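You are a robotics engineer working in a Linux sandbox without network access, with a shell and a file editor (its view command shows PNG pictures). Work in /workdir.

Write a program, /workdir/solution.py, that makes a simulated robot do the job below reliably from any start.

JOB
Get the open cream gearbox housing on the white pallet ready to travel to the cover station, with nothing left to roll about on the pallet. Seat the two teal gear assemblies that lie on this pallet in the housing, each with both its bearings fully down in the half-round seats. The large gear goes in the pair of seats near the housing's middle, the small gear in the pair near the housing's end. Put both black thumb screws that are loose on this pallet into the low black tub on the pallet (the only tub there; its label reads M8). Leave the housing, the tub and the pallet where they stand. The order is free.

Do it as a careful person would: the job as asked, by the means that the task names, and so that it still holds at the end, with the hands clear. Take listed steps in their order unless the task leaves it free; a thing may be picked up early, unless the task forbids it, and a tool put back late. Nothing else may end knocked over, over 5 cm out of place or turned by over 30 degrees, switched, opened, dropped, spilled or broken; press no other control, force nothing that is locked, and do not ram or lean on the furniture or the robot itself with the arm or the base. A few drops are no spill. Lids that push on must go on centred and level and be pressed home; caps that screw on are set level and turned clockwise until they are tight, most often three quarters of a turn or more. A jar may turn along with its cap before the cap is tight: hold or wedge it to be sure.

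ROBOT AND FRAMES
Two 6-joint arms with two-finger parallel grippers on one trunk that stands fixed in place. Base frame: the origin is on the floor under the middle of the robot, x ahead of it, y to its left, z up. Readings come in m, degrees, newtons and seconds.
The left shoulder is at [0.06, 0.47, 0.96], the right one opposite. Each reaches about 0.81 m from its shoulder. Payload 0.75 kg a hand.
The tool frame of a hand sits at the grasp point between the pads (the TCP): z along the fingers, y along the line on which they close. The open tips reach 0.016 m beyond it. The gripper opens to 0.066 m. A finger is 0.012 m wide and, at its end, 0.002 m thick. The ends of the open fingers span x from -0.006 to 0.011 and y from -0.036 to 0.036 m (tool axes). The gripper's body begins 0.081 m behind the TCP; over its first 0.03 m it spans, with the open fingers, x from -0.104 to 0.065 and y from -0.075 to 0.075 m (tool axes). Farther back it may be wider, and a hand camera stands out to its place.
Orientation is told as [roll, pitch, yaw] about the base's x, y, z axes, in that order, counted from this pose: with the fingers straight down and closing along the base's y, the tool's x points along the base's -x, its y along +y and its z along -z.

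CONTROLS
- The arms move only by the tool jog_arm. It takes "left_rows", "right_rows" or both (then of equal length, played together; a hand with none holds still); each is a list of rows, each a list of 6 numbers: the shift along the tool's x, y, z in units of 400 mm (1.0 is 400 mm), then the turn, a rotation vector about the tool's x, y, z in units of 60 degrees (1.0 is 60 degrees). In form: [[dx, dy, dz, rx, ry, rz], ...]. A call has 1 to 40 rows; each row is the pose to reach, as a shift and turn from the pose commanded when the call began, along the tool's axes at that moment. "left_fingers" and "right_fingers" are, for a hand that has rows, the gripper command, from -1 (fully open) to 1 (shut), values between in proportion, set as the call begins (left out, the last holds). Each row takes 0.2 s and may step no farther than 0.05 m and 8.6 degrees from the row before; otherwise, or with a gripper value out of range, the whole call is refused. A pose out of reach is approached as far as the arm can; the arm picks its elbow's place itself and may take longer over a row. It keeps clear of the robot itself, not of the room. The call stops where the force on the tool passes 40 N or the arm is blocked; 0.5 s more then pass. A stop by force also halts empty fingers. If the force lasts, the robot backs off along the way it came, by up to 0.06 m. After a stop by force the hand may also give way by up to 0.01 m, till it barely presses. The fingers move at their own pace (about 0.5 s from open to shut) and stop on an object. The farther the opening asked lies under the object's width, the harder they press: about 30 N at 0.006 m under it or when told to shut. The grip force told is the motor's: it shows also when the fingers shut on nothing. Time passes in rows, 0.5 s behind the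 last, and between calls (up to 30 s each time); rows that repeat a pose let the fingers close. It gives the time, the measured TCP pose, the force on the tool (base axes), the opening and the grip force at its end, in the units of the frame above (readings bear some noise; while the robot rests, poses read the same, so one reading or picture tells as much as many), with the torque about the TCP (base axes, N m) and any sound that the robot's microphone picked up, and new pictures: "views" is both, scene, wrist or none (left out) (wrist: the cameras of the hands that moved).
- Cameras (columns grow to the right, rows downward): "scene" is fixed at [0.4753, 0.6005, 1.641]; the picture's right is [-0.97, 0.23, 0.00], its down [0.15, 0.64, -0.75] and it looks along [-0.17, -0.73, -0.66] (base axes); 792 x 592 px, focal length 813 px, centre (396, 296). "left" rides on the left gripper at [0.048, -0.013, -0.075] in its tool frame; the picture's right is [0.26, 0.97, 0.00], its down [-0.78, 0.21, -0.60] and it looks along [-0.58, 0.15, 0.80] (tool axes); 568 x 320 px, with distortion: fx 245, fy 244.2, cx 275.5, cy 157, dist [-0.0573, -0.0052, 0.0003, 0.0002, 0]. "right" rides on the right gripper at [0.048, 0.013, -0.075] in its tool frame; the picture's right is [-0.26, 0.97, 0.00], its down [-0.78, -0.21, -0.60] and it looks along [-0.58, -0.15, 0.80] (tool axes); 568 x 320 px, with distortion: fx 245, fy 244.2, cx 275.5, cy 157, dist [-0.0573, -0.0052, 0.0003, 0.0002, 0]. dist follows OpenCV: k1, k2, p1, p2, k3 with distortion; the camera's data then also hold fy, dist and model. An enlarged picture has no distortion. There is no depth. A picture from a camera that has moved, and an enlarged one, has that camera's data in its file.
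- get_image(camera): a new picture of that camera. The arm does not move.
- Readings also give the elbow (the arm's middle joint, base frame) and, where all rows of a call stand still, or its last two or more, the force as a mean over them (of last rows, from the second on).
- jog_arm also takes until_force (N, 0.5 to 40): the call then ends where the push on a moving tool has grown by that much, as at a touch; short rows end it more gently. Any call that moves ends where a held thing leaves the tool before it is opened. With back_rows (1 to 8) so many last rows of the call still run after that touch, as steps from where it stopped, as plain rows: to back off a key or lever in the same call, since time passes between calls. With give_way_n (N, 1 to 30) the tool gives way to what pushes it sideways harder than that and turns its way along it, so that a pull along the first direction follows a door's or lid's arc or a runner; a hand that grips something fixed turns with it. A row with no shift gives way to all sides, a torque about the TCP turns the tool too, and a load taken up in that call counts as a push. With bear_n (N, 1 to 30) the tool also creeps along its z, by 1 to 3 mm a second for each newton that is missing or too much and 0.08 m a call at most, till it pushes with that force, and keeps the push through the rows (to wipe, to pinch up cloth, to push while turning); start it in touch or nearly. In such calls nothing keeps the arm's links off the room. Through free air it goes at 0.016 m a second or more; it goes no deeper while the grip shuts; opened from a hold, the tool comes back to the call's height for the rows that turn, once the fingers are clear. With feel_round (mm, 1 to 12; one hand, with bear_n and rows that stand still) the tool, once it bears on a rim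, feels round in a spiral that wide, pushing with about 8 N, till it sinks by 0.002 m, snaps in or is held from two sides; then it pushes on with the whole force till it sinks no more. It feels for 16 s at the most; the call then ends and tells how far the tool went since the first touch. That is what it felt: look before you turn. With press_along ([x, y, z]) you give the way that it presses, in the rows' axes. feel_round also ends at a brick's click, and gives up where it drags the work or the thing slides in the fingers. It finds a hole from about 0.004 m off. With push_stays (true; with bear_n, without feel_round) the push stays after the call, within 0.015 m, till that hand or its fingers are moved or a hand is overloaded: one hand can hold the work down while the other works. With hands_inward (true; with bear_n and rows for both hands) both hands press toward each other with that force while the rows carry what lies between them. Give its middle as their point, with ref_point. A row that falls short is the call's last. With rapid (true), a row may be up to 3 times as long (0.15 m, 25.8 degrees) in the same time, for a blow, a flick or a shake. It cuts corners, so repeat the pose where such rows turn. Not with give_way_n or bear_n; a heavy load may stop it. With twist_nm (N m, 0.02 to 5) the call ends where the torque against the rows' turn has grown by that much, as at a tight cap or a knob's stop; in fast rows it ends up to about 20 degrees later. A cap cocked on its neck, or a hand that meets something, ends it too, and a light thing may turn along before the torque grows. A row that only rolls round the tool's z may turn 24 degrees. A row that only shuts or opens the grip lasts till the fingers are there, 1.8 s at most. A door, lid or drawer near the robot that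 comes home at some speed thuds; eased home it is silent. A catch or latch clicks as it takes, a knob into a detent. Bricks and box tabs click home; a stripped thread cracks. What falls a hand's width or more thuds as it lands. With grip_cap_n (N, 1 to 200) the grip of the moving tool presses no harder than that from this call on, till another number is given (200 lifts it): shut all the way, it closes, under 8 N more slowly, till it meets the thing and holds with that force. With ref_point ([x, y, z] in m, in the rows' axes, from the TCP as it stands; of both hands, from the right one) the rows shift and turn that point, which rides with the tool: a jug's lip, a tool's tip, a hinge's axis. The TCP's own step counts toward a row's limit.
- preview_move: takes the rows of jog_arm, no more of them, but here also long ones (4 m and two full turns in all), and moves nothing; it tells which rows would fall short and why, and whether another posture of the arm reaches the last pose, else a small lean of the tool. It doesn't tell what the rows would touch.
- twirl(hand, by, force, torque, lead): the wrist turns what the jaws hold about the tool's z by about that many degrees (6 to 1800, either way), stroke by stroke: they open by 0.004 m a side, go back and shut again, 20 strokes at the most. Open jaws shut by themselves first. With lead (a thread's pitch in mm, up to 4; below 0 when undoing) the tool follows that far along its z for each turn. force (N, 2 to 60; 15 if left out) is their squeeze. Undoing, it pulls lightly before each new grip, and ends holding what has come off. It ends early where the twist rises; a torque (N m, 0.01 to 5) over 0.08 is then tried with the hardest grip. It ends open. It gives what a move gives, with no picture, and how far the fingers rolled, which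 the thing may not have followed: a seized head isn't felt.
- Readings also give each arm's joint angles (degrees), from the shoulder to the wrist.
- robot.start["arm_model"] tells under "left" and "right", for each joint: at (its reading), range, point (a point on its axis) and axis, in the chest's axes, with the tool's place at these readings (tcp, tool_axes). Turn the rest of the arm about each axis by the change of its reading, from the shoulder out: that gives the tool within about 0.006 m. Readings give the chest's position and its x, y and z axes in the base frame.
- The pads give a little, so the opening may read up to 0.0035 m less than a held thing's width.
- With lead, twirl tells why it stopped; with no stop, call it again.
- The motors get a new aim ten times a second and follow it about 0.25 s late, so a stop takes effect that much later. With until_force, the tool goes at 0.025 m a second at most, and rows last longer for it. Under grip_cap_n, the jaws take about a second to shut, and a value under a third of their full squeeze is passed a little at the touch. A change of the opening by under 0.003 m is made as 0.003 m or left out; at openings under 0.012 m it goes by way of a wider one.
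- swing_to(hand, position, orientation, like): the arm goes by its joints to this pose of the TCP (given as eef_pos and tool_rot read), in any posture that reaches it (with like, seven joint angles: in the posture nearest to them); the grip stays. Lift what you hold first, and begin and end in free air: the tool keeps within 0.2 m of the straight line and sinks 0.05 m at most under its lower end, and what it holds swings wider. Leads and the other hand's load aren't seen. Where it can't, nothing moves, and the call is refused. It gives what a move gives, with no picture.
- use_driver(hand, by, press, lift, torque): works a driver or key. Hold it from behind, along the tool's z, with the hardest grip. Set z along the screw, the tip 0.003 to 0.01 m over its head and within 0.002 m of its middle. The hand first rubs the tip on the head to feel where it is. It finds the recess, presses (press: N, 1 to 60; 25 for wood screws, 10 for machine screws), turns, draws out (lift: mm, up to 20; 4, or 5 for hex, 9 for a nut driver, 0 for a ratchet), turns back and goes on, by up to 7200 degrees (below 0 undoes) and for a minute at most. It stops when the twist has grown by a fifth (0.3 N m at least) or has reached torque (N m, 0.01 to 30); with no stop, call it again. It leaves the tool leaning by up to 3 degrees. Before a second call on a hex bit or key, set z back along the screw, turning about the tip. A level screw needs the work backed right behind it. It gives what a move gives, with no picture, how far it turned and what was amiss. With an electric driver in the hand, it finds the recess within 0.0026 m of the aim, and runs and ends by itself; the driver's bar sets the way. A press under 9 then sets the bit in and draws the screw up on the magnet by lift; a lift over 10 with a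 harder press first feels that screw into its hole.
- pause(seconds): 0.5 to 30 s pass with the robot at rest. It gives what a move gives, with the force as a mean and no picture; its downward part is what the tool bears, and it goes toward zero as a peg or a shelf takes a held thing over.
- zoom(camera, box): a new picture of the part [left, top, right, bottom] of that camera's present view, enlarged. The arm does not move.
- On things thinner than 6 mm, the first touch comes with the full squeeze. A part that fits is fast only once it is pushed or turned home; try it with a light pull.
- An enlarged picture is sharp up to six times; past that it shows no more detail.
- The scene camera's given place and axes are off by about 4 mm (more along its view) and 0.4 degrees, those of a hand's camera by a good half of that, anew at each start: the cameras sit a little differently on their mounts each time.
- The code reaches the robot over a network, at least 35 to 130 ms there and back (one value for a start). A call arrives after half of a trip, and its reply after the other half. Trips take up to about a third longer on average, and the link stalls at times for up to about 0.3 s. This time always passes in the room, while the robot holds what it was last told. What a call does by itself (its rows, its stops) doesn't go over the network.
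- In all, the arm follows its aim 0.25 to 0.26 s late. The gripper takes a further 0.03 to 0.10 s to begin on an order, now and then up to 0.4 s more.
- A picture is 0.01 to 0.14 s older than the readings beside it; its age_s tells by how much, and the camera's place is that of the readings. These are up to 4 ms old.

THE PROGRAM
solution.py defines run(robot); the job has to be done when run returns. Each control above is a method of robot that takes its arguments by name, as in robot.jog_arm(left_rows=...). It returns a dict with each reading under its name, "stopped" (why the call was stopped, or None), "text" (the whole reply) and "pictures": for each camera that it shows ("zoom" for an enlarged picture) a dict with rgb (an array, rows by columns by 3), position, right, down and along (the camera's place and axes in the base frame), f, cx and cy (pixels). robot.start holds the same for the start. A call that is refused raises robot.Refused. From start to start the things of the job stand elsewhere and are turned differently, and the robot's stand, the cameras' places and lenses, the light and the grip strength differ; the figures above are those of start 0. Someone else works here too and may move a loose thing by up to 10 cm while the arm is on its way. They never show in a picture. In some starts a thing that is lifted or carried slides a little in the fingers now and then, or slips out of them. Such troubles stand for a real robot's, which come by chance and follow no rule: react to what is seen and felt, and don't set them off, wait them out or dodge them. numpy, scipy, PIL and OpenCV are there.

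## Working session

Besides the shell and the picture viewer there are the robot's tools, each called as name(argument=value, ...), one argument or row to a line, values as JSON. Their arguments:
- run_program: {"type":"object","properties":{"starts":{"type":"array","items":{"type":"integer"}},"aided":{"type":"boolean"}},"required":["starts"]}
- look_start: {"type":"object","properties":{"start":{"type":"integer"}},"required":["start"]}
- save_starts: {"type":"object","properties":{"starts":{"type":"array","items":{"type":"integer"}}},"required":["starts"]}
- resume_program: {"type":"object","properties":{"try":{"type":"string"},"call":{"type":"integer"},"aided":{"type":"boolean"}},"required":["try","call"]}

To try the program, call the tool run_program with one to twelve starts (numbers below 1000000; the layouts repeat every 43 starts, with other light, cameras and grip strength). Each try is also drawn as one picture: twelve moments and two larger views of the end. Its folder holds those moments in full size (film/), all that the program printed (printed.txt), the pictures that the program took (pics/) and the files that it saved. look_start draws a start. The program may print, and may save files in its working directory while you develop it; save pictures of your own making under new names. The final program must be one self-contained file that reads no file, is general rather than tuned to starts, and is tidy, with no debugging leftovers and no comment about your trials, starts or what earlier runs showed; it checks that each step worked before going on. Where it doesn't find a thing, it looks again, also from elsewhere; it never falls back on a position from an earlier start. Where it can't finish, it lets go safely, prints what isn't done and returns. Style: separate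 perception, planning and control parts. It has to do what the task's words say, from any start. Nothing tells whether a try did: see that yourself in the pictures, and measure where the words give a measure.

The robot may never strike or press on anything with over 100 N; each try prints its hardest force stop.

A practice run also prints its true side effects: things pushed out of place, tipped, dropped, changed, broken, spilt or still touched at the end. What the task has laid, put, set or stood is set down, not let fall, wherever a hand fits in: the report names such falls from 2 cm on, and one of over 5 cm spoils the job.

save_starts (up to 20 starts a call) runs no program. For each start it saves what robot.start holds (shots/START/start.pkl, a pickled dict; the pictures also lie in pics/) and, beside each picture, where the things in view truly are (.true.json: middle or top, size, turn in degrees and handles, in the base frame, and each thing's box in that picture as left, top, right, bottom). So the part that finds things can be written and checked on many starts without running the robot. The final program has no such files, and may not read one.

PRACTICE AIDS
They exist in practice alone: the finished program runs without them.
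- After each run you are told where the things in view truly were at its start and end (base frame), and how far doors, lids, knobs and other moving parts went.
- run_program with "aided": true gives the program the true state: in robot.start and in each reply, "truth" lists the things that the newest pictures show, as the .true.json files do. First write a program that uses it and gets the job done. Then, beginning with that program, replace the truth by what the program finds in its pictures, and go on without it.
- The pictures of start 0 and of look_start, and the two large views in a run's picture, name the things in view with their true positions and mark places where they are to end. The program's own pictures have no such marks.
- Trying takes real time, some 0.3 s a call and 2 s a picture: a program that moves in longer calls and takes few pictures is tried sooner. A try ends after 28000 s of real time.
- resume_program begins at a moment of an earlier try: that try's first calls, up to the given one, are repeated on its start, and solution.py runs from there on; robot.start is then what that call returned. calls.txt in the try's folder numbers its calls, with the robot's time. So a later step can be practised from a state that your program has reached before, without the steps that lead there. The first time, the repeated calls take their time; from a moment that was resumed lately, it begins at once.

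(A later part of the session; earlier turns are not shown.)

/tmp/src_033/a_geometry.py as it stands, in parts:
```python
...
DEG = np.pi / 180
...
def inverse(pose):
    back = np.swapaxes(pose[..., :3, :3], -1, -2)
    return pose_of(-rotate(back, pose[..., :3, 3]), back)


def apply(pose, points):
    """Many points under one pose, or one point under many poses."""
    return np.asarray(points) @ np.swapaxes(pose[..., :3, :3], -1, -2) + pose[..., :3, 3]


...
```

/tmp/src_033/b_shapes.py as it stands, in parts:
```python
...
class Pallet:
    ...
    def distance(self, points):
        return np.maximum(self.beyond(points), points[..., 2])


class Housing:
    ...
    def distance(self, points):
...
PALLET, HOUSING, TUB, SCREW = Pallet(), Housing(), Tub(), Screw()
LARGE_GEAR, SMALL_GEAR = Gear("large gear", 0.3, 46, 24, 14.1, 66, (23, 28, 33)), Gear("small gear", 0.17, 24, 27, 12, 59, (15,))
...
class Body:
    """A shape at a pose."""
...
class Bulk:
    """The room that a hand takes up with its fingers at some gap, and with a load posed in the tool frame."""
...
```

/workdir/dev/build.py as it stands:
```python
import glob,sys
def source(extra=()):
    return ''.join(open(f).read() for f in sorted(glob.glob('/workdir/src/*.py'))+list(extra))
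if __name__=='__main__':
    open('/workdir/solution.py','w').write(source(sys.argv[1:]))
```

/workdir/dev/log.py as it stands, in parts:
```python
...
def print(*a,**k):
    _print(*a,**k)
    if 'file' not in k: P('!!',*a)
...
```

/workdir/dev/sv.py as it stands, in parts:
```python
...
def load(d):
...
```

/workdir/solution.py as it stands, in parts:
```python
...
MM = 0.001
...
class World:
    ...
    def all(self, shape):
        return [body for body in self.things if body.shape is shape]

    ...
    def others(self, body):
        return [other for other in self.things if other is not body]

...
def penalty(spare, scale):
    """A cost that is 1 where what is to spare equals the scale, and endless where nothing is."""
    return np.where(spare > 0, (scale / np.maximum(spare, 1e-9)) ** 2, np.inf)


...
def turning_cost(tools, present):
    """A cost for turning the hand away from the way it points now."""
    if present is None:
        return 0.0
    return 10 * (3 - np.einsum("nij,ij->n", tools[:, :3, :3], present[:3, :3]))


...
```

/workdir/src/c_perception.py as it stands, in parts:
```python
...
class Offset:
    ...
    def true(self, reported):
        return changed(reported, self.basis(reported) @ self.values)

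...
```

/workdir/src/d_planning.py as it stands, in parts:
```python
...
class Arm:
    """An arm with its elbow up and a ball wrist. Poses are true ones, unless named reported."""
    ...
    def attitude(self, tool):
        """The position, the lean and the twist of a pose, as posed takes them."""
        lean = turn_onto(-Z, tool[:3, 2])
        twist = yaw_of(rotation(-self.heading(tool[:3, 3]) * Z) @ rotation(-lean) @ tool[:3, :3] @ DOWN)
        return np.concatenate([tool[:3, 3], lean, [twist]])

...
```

View /tmp/m.png

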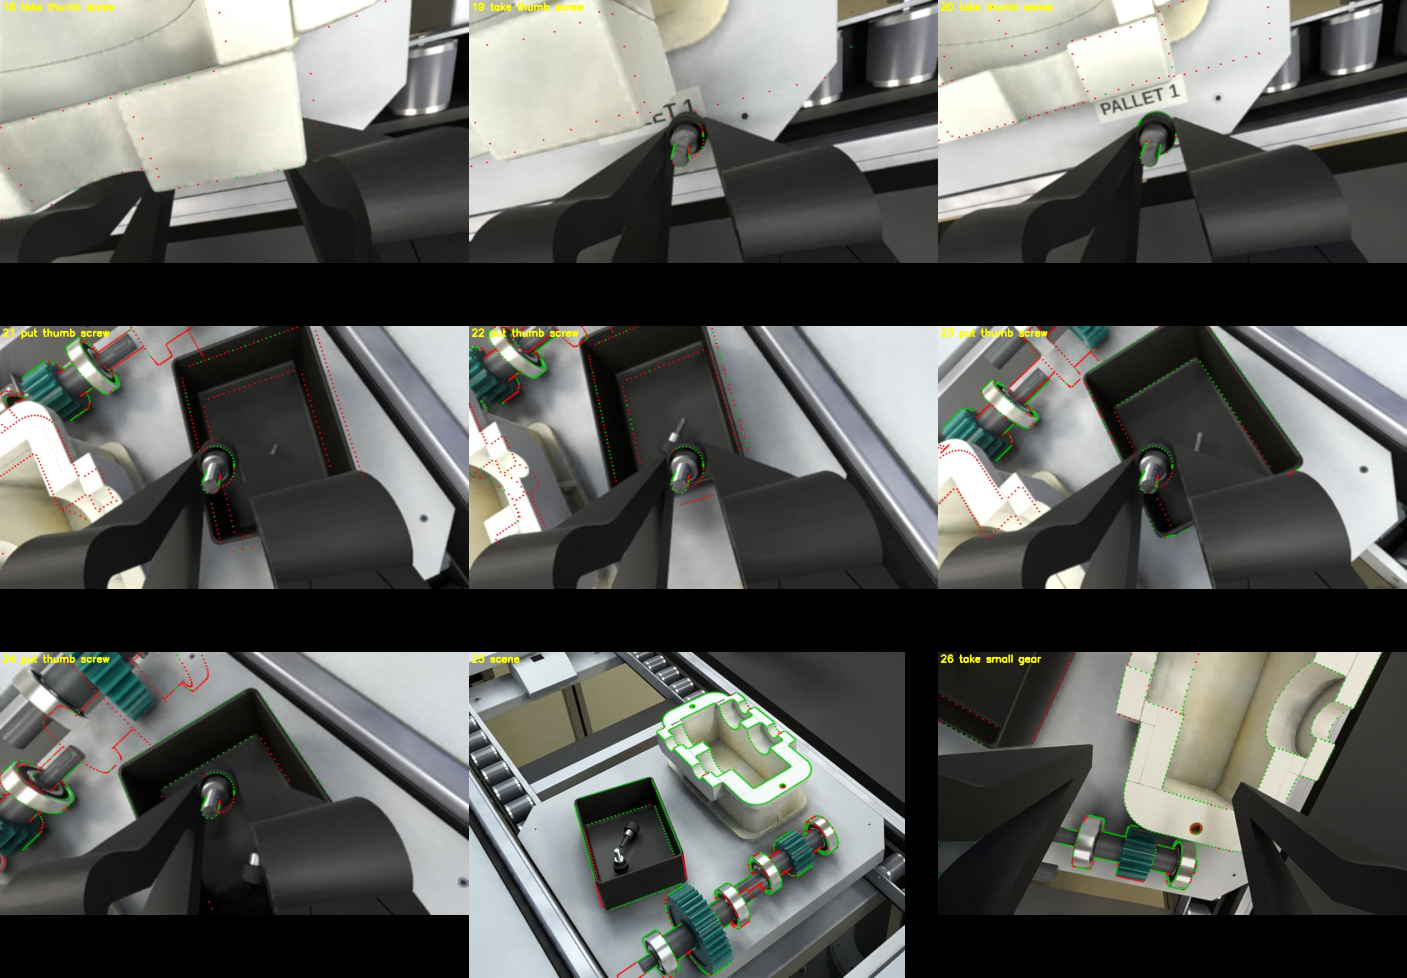

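```bash
cd /workdir/dev && cat > cl.py <<'E'
import sys,glob,pickle,numpy as np
from build import source
exec(source())
np.set_printoptions(precision=1,suppress=True,linewidth=200)
SH={s.name:s for s in (HOUSING,TUB,LARGE_GEAR,SMALL_GEAR,SCREW)}
def true_tool(r):
    # camera pose known; the tool follows from the mount
    return r['cam']
REC,M=pickle.load(open('../runs/035_start1033/rec.pkl','rb'))
start=pickle.load(open(glob.glob('../shots/*/start.pkl')[0],'rb'))
for r in REC:
    if r['n'] in (17,18,19):
        arm=Arm(r['hand'],start['arm_model'][r['hand']],np.array(start['chest position'])); arm.offset.values=r['offset']
        tool=arm.offset.true(r['reported']); H=[Body(HOUSING,p) for n,p,s in r['things'] if n=='housing'][0]
        print(r['n'],'tool',tool[:3,3]*1000,arm.attitude(tool)[3:]/DEG,'cam',r['cam'][:3,3]*1000,'cam room %.1f'%(1000*H.distance(r['cam'][:3,3])),'screw',[p[:3,3]*1000 for n,p,s in r['things'] if n=='thumb screw'])
        P=Bulk(r['gap']).points; d=H.distance(apply(tool,P)); 
        for i in np.argsort(d)[:3]: print('   ',P[i]*1000,'%.1f'%(d[i]*1000),apply(inverse(H.pose)@tool,P[i])*1000)
        print('   lowest',apply(tool,P)[:,2].min()*1000)
for m in M:
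    pass
idx=[i for i,m in enumerate(M) if m[0]=='right' and m[3][0,3]<.31 and m[3][1,3]<-.1 and m[3][2,3]<1.0]
for i in idx: print(M[i][7],M[i][3][:3,3]*1000,'F',M[i][10][:3],'T',M[i][10][3:]*10)
E
python cl.py
```

```text
17 tool [ 305.  -103.4  969.1] [ -0.3 -11.8   0.  123.8] cam [ 340.5 -118.4 1050.3] cam room 52.3 screw [array([ 317.8, -103.9,  924. ])]
    [ 17.2 -26.  -24. ] 20.4 [-87.4 -38.3  -2. ]
    [ 15.5 -25.2 -16. ] 20.4 [-87.4 -39.2 -10.2]
    [ 14.3 -24.6 -10. ] 20.4 [-87.4 -39.8 -16.3]
   lowest 953.1220052708576
18 tool [ 317.3 -100.4  943. ] [  1.5 -13.1   0.  125.2] cam [ 351.1 -117.5 1024.5] cam room 26.5 screw [array([ 317.8, -103.9,  924. ])]
    [ 29.  -27.8 -50. ] 3.5 [-70.4 -34.8   0.9]
    [ 29.  -34.8 -50. ] 3.6 [-70.4 -27.8   1.1]
    [ 29.  -41.8 -50. ] 3.7 [-70.5 -20.8   1.3]
   lowest 926.6409331365355
19 tool [306.3 -93.7 942.5] [  1.1 -11.1   0.  122.5] cam [ 342.5 -111.1 1022.9] cam room 24.9 screw []
    [ 29.  -35.2 -50. ] 12.0 [-79.  -20.8  -0.1]
    [ 29.  -28.2 -50. ] 12.0 [-79.  -27.8  -0.2]
    [ 29.  -21.2 -50. ] 12.1 [-79.1 -34.8  -0.4]
   lowest 926.4202890929329
7 [ 277.2 -115.1  985.1] F [1.2 6.5 1. ] T [-0.6 -1.1 -0.2]
9 [ 288.1 -108.5  991.3] F [1.5 2.4 6.5] T [-3.3  1.5  0. ]
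6 [ 297.8 -105.1  963.3] F [ 0.1  1.1 -1.3] T [ 1.2 -1.   0.8]
4 [ 301.7 -102.9  936.8] F [ 1.3  7.  13.2] T [-1.5  1.5  0.2]
1 [ 301.8 -101.8  936.9] F [ 1.2 13.  15.5] T [-6.3  3.5 -1.8]
2 [ 309.9 -101.7  937. ] F [11.5 14.8 15.6] T [-4.6  1.9 -0.7]
2 [ 309.9 -103.   936.7] F [16.7 15.4 15.3] T [-1.9  0.1  1.4]
```

```bash
cd /workdir && awk 'length>140{print FILENAME":"FNR": "$0}' src/*.py
```

```text
src/b_shapes.py:238:                 parts.append(line_edge((start + MM) * X + radius * out, (end - MM) * X + radius * out, -out, sign, channel, 0.6 * self.step))
src/b_shapes.py:289:         super().__init__("thumb screw", [(-5.5, 5.5, 9, 0.7, "dark"), (-11.5, -5.5, 5.5, 0, None), (-28.5, -11.5, 3, 0.5, "metal")], 18, 1.5)
src/d_planning.py:245:     side, lean, follow, radius, swivel = grid((1, -1), np.arange(-66, 67, 3) * DEG, (0.3, 0.65, 1.0), shape.grip_radii, np.arange(-32, 33, 4) * DEG)
src/d_planning.py:252:     rooms = np.array([np.min([shape.discs.distance(apply(tools, point + way * opening / 2 * Y)) for way, points in ends for point in points], axis=0)
src/d_planning.py:328:     costs = (lift / (12 * MM)) ** 2 + (knob / (50 * MM)) ** 2 + 0.2 * lean ** 2 + penalty(inset - 3 * MM, 7 * MM) + turning_cost(tools, present)
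src/d_planning.py:436:         stopovers = [stopover for stopover in stopovers if not any(stopover.holds(body, 30 * MM, 40 * MM) for body in things if body.shape in GEARS)]
src/f_job.py:284:         transfers = [plan_transfer(arms, screw, Floor(tub), screw_stopovers(world.pallet, housing, world.others(screw)), world.others(screw))
```

```bash
cd /workdir && python dev/build.py && cp solution.py /tmp/before.py && cat > /tmp/e.py <<'E'
import sys; sys.path.insert(0,'/workdir/dev'); from ed import *
sub(B,"(end - MM) * X + radius * out, -out, sign, channel, 0.6 * self.step))","(end - MM) * X + radius * out,\n                                       -out, sign, channel, 0.6 * self.step))")
sub(B,'''(-11.5, -5.5, 5.5, 0, None), (-28.5''','''(-11.5, -5.5, 5.5, 0, None),\n                                         (-28.5''')
sub(D,"(0.3, 0.65, 1.0), shape.grip_radii, np.arange","(0.3, 0.65, 1.0),\n                                              shape.grip_radii, np.arange")
sub(D,'''way * opening / 2 * Y)) for way, points in ends for point in points], axis=0)
                      for opening in openings])''','''way * opening / 2 * Y))
                              for way, points in ends for point in points], axis=0) for opening in openings])''')
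sub(D,"costs = (lift / (12 * MM)) ** 2 + (knob / (50 * MM)) ** 2 + 0.2 * lean ** 2 + penalty(inset - 3 * MM, 7 * MM) + turning_cost(tools, present)",
"costs = ((lift / (12 * MM)) ** 2 + (knob / (50 * MM)) ** 2 + 0.2 * lean ** 2\n             + penalty(inset - 3 * MM, 7 * MM) + turning_cost(tools, present))")
sub(D,"stopovers = [stopover for stopover in stopovers if not any(","stopovers = [stopover for stopover in stopovers\n                     if not any(")
sub(F,"world.others(screw)), world.others(screw))\n                     for screw in world.all(SCREW) if tub]","world.others(screw)),\n                                   world.others(screw)) for screw in world.all(SCREW) if tub]")
E
python /tmp/e.py && python dev/build.py && python - <<'E'
import ast
a,b=(ast.dump(ast.parse(open(p).read())) for p in('/tmp/before.py','/workdir/solution.py'))
print('same program:',a==b)
E
grep -n 'open(\|pickle\|truth\|print(\|imwrite\|import ' solution.py; grep -n -i '#.*\(start \|trial\|tried\|run \|layout\|debug\)' solution.py; tail -8 solution.py; wc -l solution.py; awk 'length>140' solution.py | wc -l; md5sum solution.py; rm -rf /tmp/src_final; cp -r src /tmp/src_final
```

```text
same program: True
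6:import collections
7:import functools
8:import itertools
10:import cv2
11:import numpy as np
12:from scipy.linalg import block_diag
13:from scipy.spatial import ConvexHull
14:from scipy.spatial.transform import Rotation
2029:        print(f"Setback: {setback}.")
2076:        print("Not done: " + "; ".join(self.undone()) + "." if self.undone() else "Both gears are seated, and both screws are in the tub.")
721:    blur = 1.5 if body.shape is TUB else 1.0  # its rounded edges run into shadow
                    break
            except Setback as setback:
                self.note(setback)
        print("Not done: " + "; ".join(self.undone()) + "." if self.undone() else "Both gears are seated, and both screws are in the tub.")


def run(robot):
    Job(robot).work()
2080 solution.py
0
894a56941f031388d9a071c6ebe1b81d  solution.py
```

run_program(
  starts=[32,33,34,35,36,37,38,39,40,41,42],
)

```text
start 32: the program ran to its end; ended at 427 s after 211 calls; force stops 0; side effects: none; picture: runs/036_start32/film.png
truly, at the start (base frame, m): small gear assembly middle [0.473, 0.178, 0.944], turned 180.0 degrees; near housing's input seat top [0.445, -0.043, 0.974], turned 180.0 degrees; large gear assembly middle [0.623, 0.153, 0.966], turned 180.0 degrees; near housing's output seat top [0.445, 0.023, 0.974], turned 180.0 degrees; thumb screw middle [0.397, 0.203, 0.937], turned 24.0 degrees; parts tub middle [0.638, -0.064, 0.946], turned -72.0 degrees; thumb screw middle [0.348, -0.036, 0.937], turned -24.0 degrees; track roller middle [0.36, -0.478, 0.88], turned to 0.0 degrees (shut 0.0, open 360.0); gearbox cover middle [0.464, -0.668, 1.029], turned -180.0 degrees; track roller middle [0.36, -0.433, 0.88], turned to 0.0 degrees (shut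 0.0, open 360.0); track roller middle [0.36, -0.524, 0.88], turned to -0.0 degrees (shut 0.0, open 360.0); track roller middle [0.36, -0.387, 0.88], turned to 0.0 degrees (shut 0.0, open 360.0); gearbox housing middle [0.445, 0.01, 0.959], turned 180.0 degrees; track roller middle [0.36, 0.204, 0.88], turned to 0.0 degrees (shut 0.0, open 360.0); track roller middle [0.36, -0.342, 0.88], turned to 0.0 degrees (shut 0.0, open 360.0); input shaft middle [0.477, 0.178, 0.944], turned to -0.0 degrees (shut 0.0, open 360.0)
truly, at the end (base frame, m): small gear assembly middle [0.443, -0.044, 0.998], turned 180.0 degrees; near housing's input seat top [0.444, -0.044, 0.974], turned 180.0 degrees; large gear assembly middle [0.446, 0.022, 0.998], turned 180.0 degrees; near housing's output seat top [0.445, 0.022, 0.974], turned 180.0 degrees; thumb screw middle [0.64, -0.076, 0.931], turned -115.0 degrees; parts tub middle [0.638, -0.066, 0.946], turned -72.0 degrees; thumb screw middle [0.608, -0.091, 0.941], turned -135.0 degrees; gearbox cover middle [0.464, -0.668, 1.029], turned -180.0 degrees; track roller middle [0.36, -0.524, 0.88], turned to -0.0 degrees (shut 0.0, open 360.0); track roller middle [0.36, -0.478, 0.88], turned to 0.0 degrees (shut 0.0, open 360.0); gearbox housing middle [0.464, -0.668, 0.959], turned 180.0 degrees; track roller middle [0.36, -0.433, 0.88], turned to 0.0 degrees (shut 0.0, open 360.0); track roller middle [0.36, -0.387, 0.88], turned to 0.0 degrees (shut 0.0, open 360.0); track roller middle [0.36, -0.342, 0.88], turned to 0.0 degrees (shut 0.0, open 360.0); workpiece pallet middle [0.523, -0.678, 0.907], turned 180.0 degrees; track roller middle [0.36, -0.296, 0.88], turned to 0.0 degrees (shut 0.0, open 360.0)
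truly, parts that move: track roller turns from 0 (shut) to 360 (open) degrees: 0 at the start, 0 to 0 on the way, 0 at the end; track roller turns from 0 (shut) to 360 (open) degrees: 0 at the start, 0 to 0 on the way, 0 at the end; track roller turns from 0 (shut) to 360 (open) degrees: -0 at the start, -0 to -0 on the way, -0 at the end; track roller turns from 0 (shut) to 360 (open) degrees: 0 at the start, 0 to 0 on the way, 0 at the end; track roller turns from 0 (shut) to 360 (open) degrees: 0 at the start, -5.9 to 4 on the way, -5.9 at the end; track roller turns from 0 (shut) to 360 (open) degrees: 0 at the start, 0 to 0 on the way, 0 at the end; input shaft turns from 0 (shut) to 360 (open) degrees: -0 at the start, -0.4 to 47.5 on the way, 47.5 at the end; track roller turns from 0 (shut) to 360 (open) degrees: 0 at the start, 0 to 0 on the way, 0 at the end
Setback: there is no room to take the thumb screw.
Both gears are seated, and both screws are in the tub.

start 33: the program ran to its end; ended at 317 s after 157 calls; force stops 0; side effects: none; picture: runs/036_start33/film.png
truly, at the start (base frame, m): small gear assembly middle [0.423, 0.178, 0.944], turned 180.0 degrees; near housing's input seat top [0.395, -0.043, 0.974], turned 180.0 degrees; large gear assembly middle [0.573, 0.153, 0.966], turned 180.0 degrees; near housing's output seat top [0.395, 0.023, 0.974], turned 180.0 degrees; thumb screw middle [0.337, 0.167, 0.937], turned -90.0 degrees; parts tub middle [0.582, -0.041, 0.946], turned 48.0 degrees; thumb screw middle [0.305, -0.024, 0.937], turned -164.0 degrees; input shaft middle [0.427, 0.178, 0.944], turned to -0.0 degrees (shut 0.0, open 360.0); gearbox housing middle [0.395, 0.01, 0.959], turned 180.0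 degrees; track roller middle [0.31, 0.204, 0.88], turned to 0.0 degrees (shut 0.0, open 360.0); track roller middle [0.31, -0.114, 0.88], turned to 0.0 degrees (shut 0.0, open 360.0); track roller middle [0.31, -0.16, 0.88], turned to 0.0 degrees (shut 0.0, open 360.0); track roller middle [0.31, 0.25, 0.88], turned to 0.0 degrees (shut 0.0, open 360.0); track roller middle [0.31, -0.206, 0.88], turned to 0.0 degrees (shut 0.0, open 360.0); track roller middle [0.31, 0.295, 0.88], turned to 0.0 degrees (shut 0.0, open 360.0); track roller middle [0.31, -0.251, 0.88], turned to 0.0 degrees (shut 0.0, open 360.0)
truly, at the end (base frame, m): small gear assembly middle [0.393, -0.038, 0.998], turned -179.0 degrees; near housing's input seat top [0.394, -0.038, 0.974], turned -179.0 degrees; large gear assembly middle [0.393, 0.028, 0.998], turned -180.0 degrees; near housing's output seat top [0.393, 0.028, 0.974], turned -179.0 degrees; thumb screw middle [0.576, -0.082, 0.931], turned 90.0 degrees; parts tub middle [0.581, -0.031, 0.946], turned 48.0 degrees; thumb screw middle [0.594, -0.039, 0.933], turned 128.0 degrees; gearbox cover middle [0.414, -0.668, 1.029], turned -180.0 degrees; gearbox housing middle [0.414, -0.668, 0.959], turned 180.0 degrees; track roller middle [0.31, -0.524, 0.88], turned to -0.0 degrees (shut 0.0, open 360.0); track roller middle [0.31, -0.478, 0.88], turned to 0.0 degrees (shut 0.0, open 360.0); track roller middle [0.31, -0.433, 0.88], turned to 0.0 degrees (shut 0.0, open 360.0); track roller middle [0.31, -0.387, 0.88], turned to 0.0 degrees (shut 0.0, open 360.0); workpiece pallet middle [0.473, -0.678, 0.907], turned 180.0 degrees; track roller middle [0.31, -0.342, 0.88], turned to 0.0 degrees (shut 0.0, open 360.0); track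 roller middle [0.31, -0.296, 0.88], turned to 0.0 degrees (shut 0.0, open 360.0)
truly, parts that move: input shaft turns from 0 (shut) to 360 (open) degrees: -0 at the start, -0 to 46.4 on the way, 46.4 at the end; track roller turns from 0 (shut) to 360 (open) degrees: 0 at the start, -0.1 to 36.2 on the way, 18.1 at the end; track roller turns from 0 (shut) to 360 (open) degrees: 0 at the start, 0 to 0 on the way, 0 at the end; track roller turns from 0 (shut) to 360 (open) degrees: 0 at the start, 0 to 0 on the way, 0 at the end; track roller turns from 0 (shut) to 360 (open) degrees: 0 at the start, 0 to 0 on the way, 0 at the end; track roller turns from 0 (shut) to 360 (open) degrees: 0 at the start, 0 to 0 on the way, 0 at the end; track roller turns from 0 (shut) to 360 (open) degrees: 0 at the start, 0 to 0 on the way, 0 at the end; track roller turns from 0 (shut) to 360 (open) degrees: 0 at the start, 0 to 0 on the way, 0 at the end
Both gears are seated, and both screws are in the tub.

start 34: the program ran to its end; ended at 340 s after 161 calls; force stops 0; side effects: none; picture: runs/036_start34/film.png
truly, at the start (base frame, m): small gear assembly middle [0.423, 0.228, 0.944], turned 180.0 degrees; near housing's input seat top [0.395, 0.007, 0.974], turned 180.0 degrees; large gear assembly middle [0.573, 0.203, 0.966], turned 180.0 degrees; near housing's output seat top [0.395, 0.073, 0.974], turned 180.0 degrees; thumb screw middle [0.337, 0.201, 0.937], turned 7.0 degrees; parts tub middle [0.556, 0.017, 0.946], turned -174.0 degrees; thumb screw middle [0.295, 0.052, 0.937], turned -45.0 degrees; gearbox cover middle [0.414, -0.618, 1.029], turned -180.0 degrees; input shaft middle [0.427, 0.228, 0.944], turned to -0.0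 degrees (shut 0.0, open 360.0); gearbox housing middle [0.414, -0.618, 0.959], turned 180.0 degrees; track roller middle [0.31, -0.474, 0.88], turned to -0.0 degrees (shut 0.0, open 360.0); track roller middle [0.31, -0.428, 0.88], turned to 0.0 degrees (shut 0.0, open 360.0); track roller middle [0.31, 0.254, 0.88], turned to 0.0 degrees (shut 0.0, open 360.0); gearbox housing middle [0.395, 0.06, 0.959], turned 180.0 degrees; track roller middle [0.31, 0.3, 0.88], turned to 0.0 degrees (shut 0.0, open 360.0); track roller middle [0.31, -0.383, 0.88], turned to 0.0 degrees (shut 0.0, open 360.0)
truly, at the end (base frame, m): small gear assembly middle [0.393, 0.006, 0.998], turned 180.0 degrees; near housing's input seat top [0.394, 0.006, 0.974], turned 180.0 degrees; large gear assembly middle [0.394, 0.071, 0.998], turned 180.0 degrees; near housing's output seat top [0.394, 0.072, 0.974], turned 180.0 degrees; thumb screw middle [0.515, -0.012, 0.933], turned -136.0 degrees; parts tub middle [0.556, 0.016, 0.946], turned -174.0 degrees; thumb screw middle [0.537, 0.025, 0.941], turned 146.0 degrees; gearbox cover middle [0.414, -0.618, 1.029], turned -180.0 degrees; gearbox housing middle [0.414, -0.618, 0.959], turned 180.0 degrees; track roller middle [0.31, -0.474, 0.88], turned to -0.0 degrees (shut 0.0, open 360.0); track roller middle [0.31, -0.428, 0.88], turned to 0.0 degrees (shut 0.0, open 360.0); workpiece pallet middle [0.473, -0.628, 0.907], turned 180.0 degrees; track roller middle [0.31, -0.383, 0.88], turned to 0.0 degrees (shut 0.0, open 360.0); track roller middle [0.31, 0.345, 0.88], turned to 0.0 degrees (shut 0.0, open 360.0); track roller middle [0.31, -0.838, 0.88], turned to 0.0 degrees (shut 0.0, open 360.0); track roller middle [0.31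, -0.337, 0.88], turned to 0.0 degrees (shut 0.0, open 360.0)
truly, parts that move: input shaft turns from 0 (shut) to 360 (open) degrees: -0 at the start, -13 to 47.8 on the way, 47.8 at the end; track roller turns from 0 (shut) to 360 (open) degrees: -0 at the start, -0 to -0 on the way, -0 at the end; track roller turns from 0 (shut) to 360 (open) degrees: 0 at the start, 0 to 0 on the way, 0 at the end; track roller turns from 0 (shut) to 360 (open) degrees: 0 at the start, -5.3 to 0 on the way, -5.2 at the end; track roller turns from 0 (shut) to 360 (open) degrees: 0 at the start, 0 to 0 on the way, 0 at the end; track roller turns from 0 (shut) to 360 (open) degrees: 0 at the start, 0 to 0 on the way, 0 at the end; track roller turns from 0 (shut) to 360 (open) degrees: 0 at the start, 0 to 0 on the way, 0 at the end; track roller turns from 0 (shut) to 360 (open) degrees: 0 at the start, 0 to 0 on the way, 0 at the end
Setback: the thumb screw is not where it was.
Both gears are seated, and both screws are in the tub.

start 35: the program ran to its end; ended at 424 s after 185 calls; force stops 0; side effects: none; picture: runs/036_start35/film.png
truly, at the start (base frame, m): small gear assembly middle [0.473, 0.178, 0.944], turned 180.0 degrees; near housing's input seat top [0.445, -0.043, 0.974], turned 180.0 degrees; large gear assembly middle [0.623, 0.153, 0.966], turned 180.0 degrees; near housing's output seat top [0.445, 0.023, 0.974], turned 180.0 degrees; thumb screw middle [0.363, 0.158, 0.937], turned 91.0 degrees; parts tub middle [0.608, -0.044, 0.946], turned -64.0 degrees; thumb screw middle [0.356, -0.11, 0.937], turned -40.0 degrees; input shaft middle [0.477, 0.178, 0.944], turned to -0.0 degrees (shut 0.0, open 360.0); track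 roller middle [0.36, -0.478, 0.88], turned to 0.0 degrees (shut 0.0, open 360.0); track roller middle [0.36, 0.204, 0.88], turned to 0.0 degrees (shut 0.0, open 360.0); track roller middle [0.36, -0.433, 0.88], turned to 0.0 degrees (shut 0.0, open 360.0); gearbox cover middle [0.464, -0.668, 1.029], turned -180.0 degrees; track roller middle [0.36, -0.524, 0.88], turned to -0.0 degrees (shut 0.0, open 360.0); track roller middle [0.36, 0.25, 0.88], turned to 0.0 degrees (shut 0.0, open 360.0); track roller middle [0.36, -0.387, 0.88], turned to 0.0 degrees (shut 0.0, open 360.0); gearbox housing middle [0.445, 0.01, 0.959], turned 180.0 degrees
truly, at the end (base frame, m): small gear assembly middle [0.444, -0.044, 0.998], turned 180.0 degrees; large gear assembly middle [0.447, 0.022, 0.998], turned 180.0 degrees; thumb screw middle [0.598, 0.015, 0.931], turned 96.0 degrees; parts tub middle [0.608, -0.045, 0.946], turned -64.0 degrees; thumb screw middle [0.653, -0.046, 0.931], turned -168.0 degrees; gearbox cover middle [0.464, -0.668, 1.029], turned -180.0 degrees; track roller middle [0.36, -0.524, 0.88], turned to -0.0 degrees (shut 0.0, open 360.0); track roller middle [0.36, -0.478, 0.88], turned to 0.0 degrees (shut 0.0, open 360.0); gearbox housing middle [0.464, -0.668, 0.959], turned 180.0 degrees; track roller middle [0.36, -0.433, 0.88], turned to 0.0 degrees (shut 0.0, open 360.0); track roller middle [0.36, -0.387, 0.88], turned to 0.0 degrees (shut 0.0, open 360.0); track roller middle [0.36, -0.342, 0.88], turned to 0.0 degrees (shut 0.0, open 360.0); workpiece pallet middle [0.523, -0.678, 0.907], turned 180.0 degrees; track roller middle [0.36, -0.296, 0.88], turned to 0.0 degrees (shut 0.0, open 360.0); track roller middle [0.36, -0.888, 0.88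], turned to 0.0 degrees (shut 0.0, open 360.0); track roller middle [0.36, 0.295, 0.88], turned to 0.0 degrees (shut 0.0, open 360.0)
truly, parts that move: input shaft turns from 0 (shut) to 360 (open) degrees: -0 at the start, -3.6 to 40.3 on the way, 40.3 at the end; track roller turns from 0 (shut) to 360 (open) degrees: 0 at the start, 0 to 0 on the way, 0 at the end; track roller turns from 0 (shut) to 360 (open) degrees: 0 at the start, -4.8 to 0 on the way, -4.8 at the end; track roller turns from 0 (shut) to 360 (open) degrees: 0 at the start, 0 to 0 on the way, 0 at the end; track roller turns from 0 (shut) to 360 (open) degrees: -0 at the start, -0 to -0 on the way, -0 at the end; track roller turns from 0 (shut) to 360 (open) degrees: 0 at the start, 0 to 0 on the way, 0 at the end; track roller turns from 0 (shut) to 360 (open) degrees: 0 at the start, 0 to 0 on the way, 0 at the end; track roller turns from 0 (shut) to 360 (open) degrees: 0 at the start, 0 to 0 on the way, 0 at the end
Both gears are seated, and both screws are in the tub.

start 36: the program ran to its end; ended at 360 s after 177 calls; force stops 0; side effects: none; picture: runs/036_start36/film.png
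truly, at the start (base frame, m): small gear assembly middle [0.423, 0.127, 0.944], turned 180.0 degrees; near housing's input seat top [0.395, -0.093, 0.974], turned 180.0 degrees; large gear assembly middle [0.573, 0.102, 0.966], turned 180.0 degrees; near housing's output seat top [0.395, -0.027, 0.974], turned 180.0 degrees; thumb screw middle [0.29, 0.036, 0.937], turned 80.0 degrees; parts tub middle [0.569, -0.119, 0.946], turned 89.0 degrees; thumb screw middle [0.29, -0.138, 0.937], turned 96.0 degrees; gearbox housing middle [0.395, -0.041, 0.959], turned 180.0 degrees; input shaft middle [0.427, 0.127, 0.944], turned to -0.0 degrees (shut 0.0, open 360.0); track roller middle [0.31, -0.165, 0.88], turned to 0.0 degrees (shut 0.0, open 360.0); track roller middle [0.31, 0.154, 0.88], turned to 0.0 degrees (shut 0.0, open 360.0); track roller middle [0.31, -0.21, 0.88], turned to 0.0 degrees (shut 0.0, open 360.0); track roller middle [0.31, 0.199, 0.88], turned to 0.0 degrees (shut 0.0, open 360.0); track roller middle [0.31, -0.256, 0.88], turned to 0.0 degrees (shut 0.0, open 360.0); track roller middle [0.31, 0.245, 0.88], turned to 0.0 degrees (shut 0.0, open 360.0); track roller middle [0.31, -0.301, 0.88], turned to 0.0 degrees (shut 0.0, open 360.0)
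truly, at the end (base frame, m): small gear assembly middle [0.394, -0.109, 0.998], turned 180.0 degrees; near housing's input seat top [0.394, -0.109, 0.974], turned 180.0 degrees; large gear assembly middle [0.394, -0.043, 0.998], turned 180.0 degrees; near housing's output seat top [0.395, -0.043, 0.974], turned 180.0 degrees; thumb screw middle [0.568, -0.149, 0.941], turned 79.0 degrees; parts tub middle [0.569, -0.136, 0.946], turned 89.0 degrees; thumb screw middle [0.544, -0.173, 0.941], turned 140.0 degrees; gearbox cover middle [0.414, -0.719, 1.029], turned 180.0 degrees; track roller middle [0.31, -0.574, 0.88], turned to -0.0 degrees (shut 0.0, open 360.0); track roller middle [0.31, -0.529, 0.88], turned to 0.0 degrees (shut 0.0, open 360.0); track roller middle [0.31, -0.483, 0.88], turned to 0.0 degrees (shut 0.0, open 360.0); gearbox housing middle [0.414, -0.719, 0.959], turned 180.0 degrees; track roller middle [0.31, -0.438, 0.88], turned to 0.0 degrees (shut 0.0, open 360.0); track roller middle [0.31, -0.392, 0.88], turned to 0.0 degrees (shut 0.0, open 360.0); track roller middle [0.31, -0.347, 0.88], turned to 0.0 degrees (shut 0.0, open 360.0); workpiece pallet middle [0.473, -0.728, 0.907], turned 180.0 degrees
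truly, parts that move: input shaft turns from 0 (shut) to 360 (open) degrees: -0 at the start, -4 to 57 on the way, 57 at the end; track roller turns from 0 (shut) to 360 (open) degrees: 0 at the start, -15.4 to 0 on the way, -15.4 at the end; track roller turns from 0 (shut) to 360 (open) degrees: 0 at the start, -54.7 to 3.3 on the way, -54.7 at the end; track roller turns from 0 (shut) to 360 (open) degrees: 0 at the start, 0 to 0 on the way, 0 at the end; track roller turns from 0 (shut) to 360 (open) degrees: 0 at the start, 0 to 0 on the way, 0 at the end; track roller turns from 0 (shut) to 360 (open) degrees: 0 at the start, 0 to 0 on the way, 0 at the end; track roller turns from 0 (shut) to 360 (open) degrees: 0 at the start, 0 to 0 on the way, 0 at the end; track roller turns from 0 (shut) to 360 (open) degrees: 0 at the start, 0 to 0 on the way, 0 at the end
Both gears are seated, and both screws are in the tub.

start 37: the program ran to its end; ended at 449 s after 229 calls; force stops 0; side effects: none; picture: runs/036_start37/film.png
truly, at the start (base frame, m): small gear assembly middle [0.473, 0.077, 0.944], turned 180.0 degrees; near housing's input seat top [0.445, -0.143, 0.974], turned 180.0 degrees; large gear assembly middle [0.623, 0.052, 0.966], turned 180.0 degrees; near housing's output seat top [0.445, -0.077, 0.974], turned 180.0 degrees; thumb screw middle [0.368, 0.078, 0.937], turned 163.0 degrees; parts tub middle [0.61, -0.088, 0.946], turned -1.0 degrees; thumb screw middle [0.35, -0.086, 0.937], turned -22.0 degrees; gearbox housing middle [0.445, -0.091, 0.959], turned 180.0 degrees; track roller middle [0.36, 0.104, 0.88], turned to 0.0 degrees (shut 0.0, open 360.0); track roller middle [0.36, 0.149, 0.88], turned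 to 0.0 degrees (shut 0.0, open 360.0); input shaft middle [0.477, 0.077, 0.944], turned to -0.0 degrees (shut 0.0, open 360.0); track roller middle [0.36, 0.195, 0.88], turned to 0.0 degrees (shut 0.0, open 360.0); track roller middle [0.36, -0.26, 0.88], turned to 0.0 degrees (shut 0.0, open 360.0); track roller middle [0.36, -0.306, 0.88], turned to 0.0 degrees (shut 0.0, open 360.0); workpiece pallet middle [0.523, -0.058, 0.907], turned 180.0 degrees; track roller middle [0.36, -0.351, 0.88], turned to 0.0 degrees (shut 0.0, open 360.0)
truly, at the end (base frame, m): small gear assembly middle [0.443, -0.139, 0.998], turned -180.0 degrees; large gear assembly middle [0.442, -0.073, 0.998], turned 180.0 degrees; thumb screw middle [0.612, -0.082, 0.931], turned 119.0 degrees; parts tub middle [0.61, -0.084, 0.946], turned -1.0 degrees; thumb screw middle [0.582, -0.099, 0.941], turned -94.0 degrees; track roller middle [0.36, -0.579, 0.88], turned to 0.0 degrees (shut 0.0, open 360.0); track roller middle [0.36, -0.624, 0.88], turned to -0.0 degrees (shut 0.0, open 360.0); track roller middle [0.36, -0.533, 0.88], turned to 0.0 degrees (shut 0.0, open 360.0); track roller middle [0.36, -0.488, 0.88], turned to 0.0 degrees (shut 0.0, open 360.0); track roller middle [0.36, -0.442, 0.88], turned to 0.0 degrees (shut 0.0, open 360.0); gearbox cover middle [0.464, -0.769, 1.029], turned 180.0 degrees; track roller middle [0.36, -0.397, 0.88], turned to 0.0 degrees (shut 0.0, open 360.0); gearbox housing middle [0.464, -0.769, 0.959], turned 180.0 degrees; track roller middle [0.36, -0.351, 0.88], turned to 0.0 degrees (shut 0.0, open 360.0); track roller middle [0.36, -0.306, 0.88], turned to 0.0 degrees (shut 0.0, open 360.0); workpiece pallet middle [0.523, -0.778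, 0.907], turned 180.0 degrees
truly, parts that move: track roller turns from 0 (shut) to 360 (open) degrees: 0 at the start, -0.3 to 16.2 on the way, 15.8 at the end; track roller turns from 0 (shut) to 360 (open) degrees: 0 at the start, 0 to 0 on the way, 0 at the end; input shaft turns from 0 (shut) to 360 (open) degrees: -0 at the start, -36.4 to 35.4 on the way, 11.4 at the end; track roller turns from 0 (shut) to 360 (open) degrees: 0 at the start, 0 to 0 on the way, 0 at the end; track roller turns from 0 (shut) to 360 (open) degrees: 0 at the start, 0 to 0 on the way, 0 at the end; track roller turns from 0 (shut) to 360 (open) degrees: 0 at the start, 0 to 0 on the way, 0 at the end; track roller turns from 0 (shut) to 360 (open) degrees: 0 at the start, 0 to 0 on the way, 0 at the end; track roller turns from 0 (shut) to 360 (open) degrees: 0 at the start, 0 to 0 on the way, 0 at the end
Both gears are seated, and both screws are in the tub.

start 38: the program ran to its end; ended at 317 s after 151 calls; force stops 0; side effects: thumb screw was let fall 3 cm into its place; picture: runs/036_start38/film.png
truly, at the start (base frame, m): small gear assembly middle [0.423, 0.128, 0.944], turned 180.0 degrees; near housing's input seat top [0.429, -0.089, 0.974], turned -166.0 degrees; large gear assembly middle [0.573, 0.103, 0.966], turned 180.0 degrees; near housing's output seat top [0.413, -0.025, 0.974], turned -166.0 degrees; thumb screw middle [0.328, 0.115, 0.937], turned 5.0 degrees; parts tub middle [0.594, -0.02, 0.946], turned -98.0 degrees; thumb screw middle [0.293, -0.149, 0.937], turned -164.0 degrees; gearbox housing middle [0.417, -0.039, 0.959], turned -166.0 degrees; input shaft middle [0.427, 0.128, 0.944], turned to -0.0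 degrees (shut 0.0, open 360.0); track roller middle [0.31, 0.154, 0.88], turned to 0.0 degrees (shut 0.0, open 360.0); track roller middle [0.31, 0.2, 0.88], turned to 0.0 degrees (shut 0.0, open 360.0); track roller middle [0.31, -0.21, 0.88], turned to 0.0 degrees (shut 0.0, open 360.0); track roller middle [0.31, 0.245, 0.88], turned to 0.0 degrees (shut 0.0, open 360.0); track roller middle [0.31, -0.255, 0.88], turned to 0.0 degrees (shut 0.0, open 360.0); workpiece pallet middle [0.473, -0.007, 0.907], turned 180.0 degrees; track roller middle [0.31, -0.301, 0.88], turned to 0.0 degrees (shut 0.0, open 360.0)
truly, at the end (base frame, m): small gear assembly middle [0.429, -0.09, 0.998], turned -166.0 degrees; near housing's input seat top [0.428, -0.09, 0.974], turned -166.0 degrees; large gear assembly middle [0.412, -0.026, 0.998], turned -166.0 degrees; near housing's output seat top [0.412, -0.026, 0.974], turned -166.0 degrees; thumb screw middle [0.632, -0.027, 0.931], turned -52.0 degrees; parts tub middle [0.594, -0.02, 0.946], turned -98.0 degrees; thumb screw middle [0.598, -0.026, 0.931], turned -61.0 degrees; gearbox cover middle [0.414, -0.718, 1.029], turned -180.0 degrees; track roller middle [0.31, -0.574, 0.88], turned to -0.0 degrees (shut 0.0, open 360.0); track roller middle [0.31, -0.528, 0.88], turned to 0.0 degrees (shut 0.0, open 360.0); track roller middle [0.31, -0.483, 0.88], turned to 0.0 degrees (shut 0.0, open 360.0); gearbox housing middle [0.414, -0.718, 0.959], turned 180.0 degrees; track roller middle [0.31, -0.437, 0.88], turned to 0.0 degrees (shut 0.0, open 360.0); track roller middle [0.31, -0.392, 0.88], turned to 0.0 degrees (shut 0.0, open 360.0); track roller middle [0.31, -0.346, 0.88], turned to 0.0 degrees (shut 0.0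, open 360.0); workpiece pallet middle [0.473, -0.728, 0.907], turned 180.0 degrees
truly, parts that move: input shaft turns from 0 (shut) to 360 (open) degrees: -0 at the start, -2.8 to 30.3 on the way, 30.3 at the end; track roller turns from 0 (shut) to 360 (open) degrees: 0 at the start, -8.5 to 0.9 on the way, -1.5 at the end; track roller turns from 0 (shut) to 360 (open) degrees: 0 at the start, 0 to 0 on the way, 0 at the end; track roller turns from 0 (shut) to 360 (open) degrees: 0 at the start, 0 to 0 on the way, 0 at the end; track roller turns from 0 (shut) to 360 (open) degrees: 0 at the start, 0 to 0 on the way, 0 at the end; track roller turns from 0 (shut) to 360 (open) degrees: 0 at the start, 0 to 0 on the way, 0 at the end; track roller turns from 0 (shut) to 360 (open) degrees: 0 at the start, 0 to 0 on the way, 0 at the end; track roller turns from 0 (shut) to 360 (open) degrees: 0 at the start, 0 to 0 on the way, 0 at the end
Both gears are seated, and both screws are in the tub.

start 39: the program ran to its end; ended at 330 s after 159 calls; force stops 0; side effects: none; picture: runs/036_start39/film.png
truly, at the start (base frame, m): small gear assembly middle [0.473, 0.178, 0.944], turned 180.0 degrees; near housing's input seat top [0.445, -0.043, 0.974], turned 180.0 degrees; large gear assembly middle [0.623, 0.153, 0.966], turned 180.0 degrees; near housing's output seat top [0.445, 0.023, 0.974], turned 180.0 degrees; thumb screw middle [0.38, 0.142, 0.937], turned 94.0 degrees; parts tub middle [0.637, -0.066, 0.946], turned -7.0 degrees; thumb screw middle [0.353, -0.099, 0.937], turned 95.0 degrees; gearbox housing middle [0.445, 0.01, 0.959], turned 180.0 degrees; track roller middle [0.36, -0.114, 0.88], turned to 0.0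 degrees (shut 0.0, open 360.0); track roller middle [0.36, -0.16, 0.88], turned to 0.0 degrees (shut 0.0, open 360.0); input shaft middle [0.477, 0.178, 0.944], turned to -0.0 degrees (shut 0.0, open 360.0); track roller middle [0.36, 0.204, 0.88], turned to 0.0 degrees (shut 0.0, open 360.0); track roller middle [0.36, -0.205, 0.88], turned to 0.0 degrees (shut 0.0, open 360.0); track roller middle [0.36, 0.25, 0.88], turned to 0.0 degrees (shut 0.0, open 360.0); track roller middle [0.36, -0.251, 0.88], turned to 0.0 degrees (shut 0.0, open 360.0); track roller middle [0.36, 0.295, 0.88], turned to 0.0 degrees (shut 0.0, open 360.0)
truly, at the end (base frame, m): small gear assembly middle [0.445, -0.043, 0.998], turned 180.0 degrees; large gear assembly middle [0.443, 0.023, 0.998], turned 180.0 degrees; thumb screw middle [0.64, -0.051, 0.941], turned 114.0 degrees; parts tub middle [0.637, -0.067, 0.946], turned -6.0 degrees; thumb screw middle [0.671, -0.065, 0.933], turned 160.0 degrees; gearbox cover middle [0.464, -0.668, 1.029], turned -180.0 degrees; track roller middle [0.36, -0.524, 0.88], turned to -0.0 degrees (shut 0.0, open 360.0); gearbox housing middle [0.464, -0.668, 0.959], turned 180.0 degrees; track roller middle [0.36, -0.478, 0.88], turned to 0.0 degrees (shut 0.0, open 360.0); track roller middle [0.36, -0.433, 0.88], turned to 0.0 degrees (shut 0.0, open 360.0); track roller middle [0.36, -0.387, 0.88], turned to 0.0 degrees (shut 0.0, open 360.0); track roller middle [0.36, -0.342, 0.88], turned to 0.0 degrees (shut 0.0, open 360.0); workpiece pallet middle [0.523, -0.678, 0.907], turned 180.0 degrees; track roller middle [0.36, 0.295, 0.88], turned to 0.0 degrees (shut 0.0, open 360.0); track roller middle [0.36, -0.296, 0.88], turned to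 0.0 degrees (shut 0.0, open 360.0); track roller middle [0.36, -0.888, 0.88], turned to 0.0 degrees (shut 0.0, open 360.0)
truly, parts that move: track roller turns from 0 (shut) to 360 (open) degrees: 0 at the start, 0 to 0 on the way, 0 at the end; track roller turns from 0 (shut) to 360 (open) degrees: 0 at the start, 0 to 0 on the way, 0 at the end; input shaft turns from 0 (shut) to 360 (open) degrees: -0 at the start, -12.7 to 45.5 on the way, 45.5 at the end; track roller turns from 0 (shut) to 360 (open) degrees: 0 at the start, -4.7 to 0 on the way, -2.1 at the end; track roller turns from 0 (shut) to 360 (open) degrees: 0 at the start, 0 to 0 on the way, 0 at the end; track roller turns from 0 (shut) to 360 (open) degrees: 0 at the start, 0 to 0 on the way, 0 at the end; track roller turns from 0 (shut) to 360 (open) degrees: 0 at the start, 0 to 0 on the way, 0 at the end; track roller turns from 0 (shut) to 360 (open) degrees: 0 at the start, 0 to 0 on the way, 0 at the end
Both gears are seated, and both screws are in the tub.

start 40: the program ran to its end; ended at 601 s after 276 calls; force stops 0; side effects: none; picture: runs/036_start40/film.png
truly, at the start (base frame, m): small gear assembly middle [0.423, 0.127, 0.944], turned 180.0 degrees; near housing's input seat top [0.422, -0.039, 0.974], turned -81.0 degrees; large gear assembly middle [0.573, 0.102, 0.966], turned 180.0 degrees; near housing's output seat top [0.357, -0.049, 0.974], turned -81.0 degrees; thumb screw middle [0.379, 0.069, 0.937], turned -173.0 degrees; parts tub middle [0.587, -0.037, 0.946], turned -171.0 degrees; thumb screw middle [0.399, -0.155, 0.937], turned -9.0 degrees; gearbox housing middle [0.37, -0.047, 0.959], turned -81.0 degrees; input shaft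 middle [0.427, 0.127, 0.944], turned to -0.0 degrees (shut 0.0, open 360.0); track roller middle [0.31, 0.154, 0.88], turned to 0.0 degrees (shut 0.0, open 360.0); track roller middle [0.31, 0.199, 0.88], turned to 0.0 degrees (shut 0.0, open 360.0); track roller middle [0.31, -0.21, 0.88], turned to 0.0 degrees (shut 0.0, open 360.0); track roller middle [0.31, 0.245, 0.88], turned to 0.0 degrees (shut 0.0, open 360.0); workpiece pallet middle [0.473, -0.008, 0.907], turned 180.0 degrees; track roller middle [0.31, -0.256, 0.88], turned to 0.0 degrees (shut 0.0, open 360.0); track roller middle [0.31, -0.301, 0.88], turned to 0.0 degrees (shut 0.0, open 360.0)
truly, at the end (base frame, m): small gear assembly middle [0.422, -0.061, 0.998], turned 100.0 degrees; near housing's input seat top [0.423, -0.063, 0.974], turned -80.0 degrees; large gear assembly middle [0.357, -0.074, 0.998], turned 100.0 degrees; near housing's output seat top [0.358, -0.074, 0.974], turned -80.0 degrees; thumb screw middle [0.555, -0.042, 0.933], turned 104.0 degrees; parts tub middle [0.591, -0.076, 0.946], turned -174.0 degrees; thumb screw middle [0.562, -0.087, 0.941], turned -15.0 degrees; gearbox cover middle [0.414, -0.719, 1.029], turned 180.0 degrees; track roller middle [0.31, -0.574, 0.88], turned to -0.0 degrees (shut 0.0, open 360.0); track roller middle [0.31, -0.529, 0.88], turned to 0.0 degrees (shut 0.0, open 360.0); track roller middle [0.31, -0.483, 0.88], turned to 0.0 degrees (shut 0.0, open 360.0); gearbox housing middle [0.414, -0.719, 0.959], turned 180.0 degrees; track roller middle [0.31, -0.438, 0.88], turned to 0.0 degrees (shut 0.0, open 360.0); track roller middle [0.31, -0.392, 0.88], turned to 0.0 degrees (shut 0.0, open 360.0); track roller middle [0.31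, -0.347, 0.88], turned to 0.0 degrees (shut 0.0, open 360.0); workpiece pallet middle [0.473, -0.728, 0.907], turned 180.0 degrees
truly, parts that move: input shaft turns from 0 (shut) to 360 (open) degrees: -0 at the start, -73.7 to 7.5 on the way, -26.4 at the end; track roller turns from 0 (shut) to 360 (open) degrees: 0 at the start, -54.1 to 5.9 on the way, -54.1 at the end; track roller turns from 0 (shut) to 360 (open) degrees: 0 at the start, 0 to 0 on the way, 0 at the end; track roller turns from 0 (shut) to 360 (open) degrees: 0 at the start, 0 to 0 on the way, 0 at the end; track roller turns from 0 (shut) to 360 (open) degrees: 0 at the start, 0 to 0 on the way, 0 at the end; track roller turns from 0 (shut) to 360 (open) degrees: 0 at the start, 0 to 0 on the way, 0 at the end; track roller turns from 0 (shut) to 360 (open) degrees: 0 at the start, 0 to 0 on the way, 0 at the end; track roller turns from 0 (shut) to 360 (open) degrees: 0 at the start, 0 to 0 on the way, 0 at the end
Setback: there is no room to set the large gear down.
Setback: the large gear would not go down.
Both gears are seated, and both screws are in the tub.

start 41: the program ran to its end; ended at 292 s after 147 calls; force stops 0; side effects: none; picture: runs/036_start41/film.png
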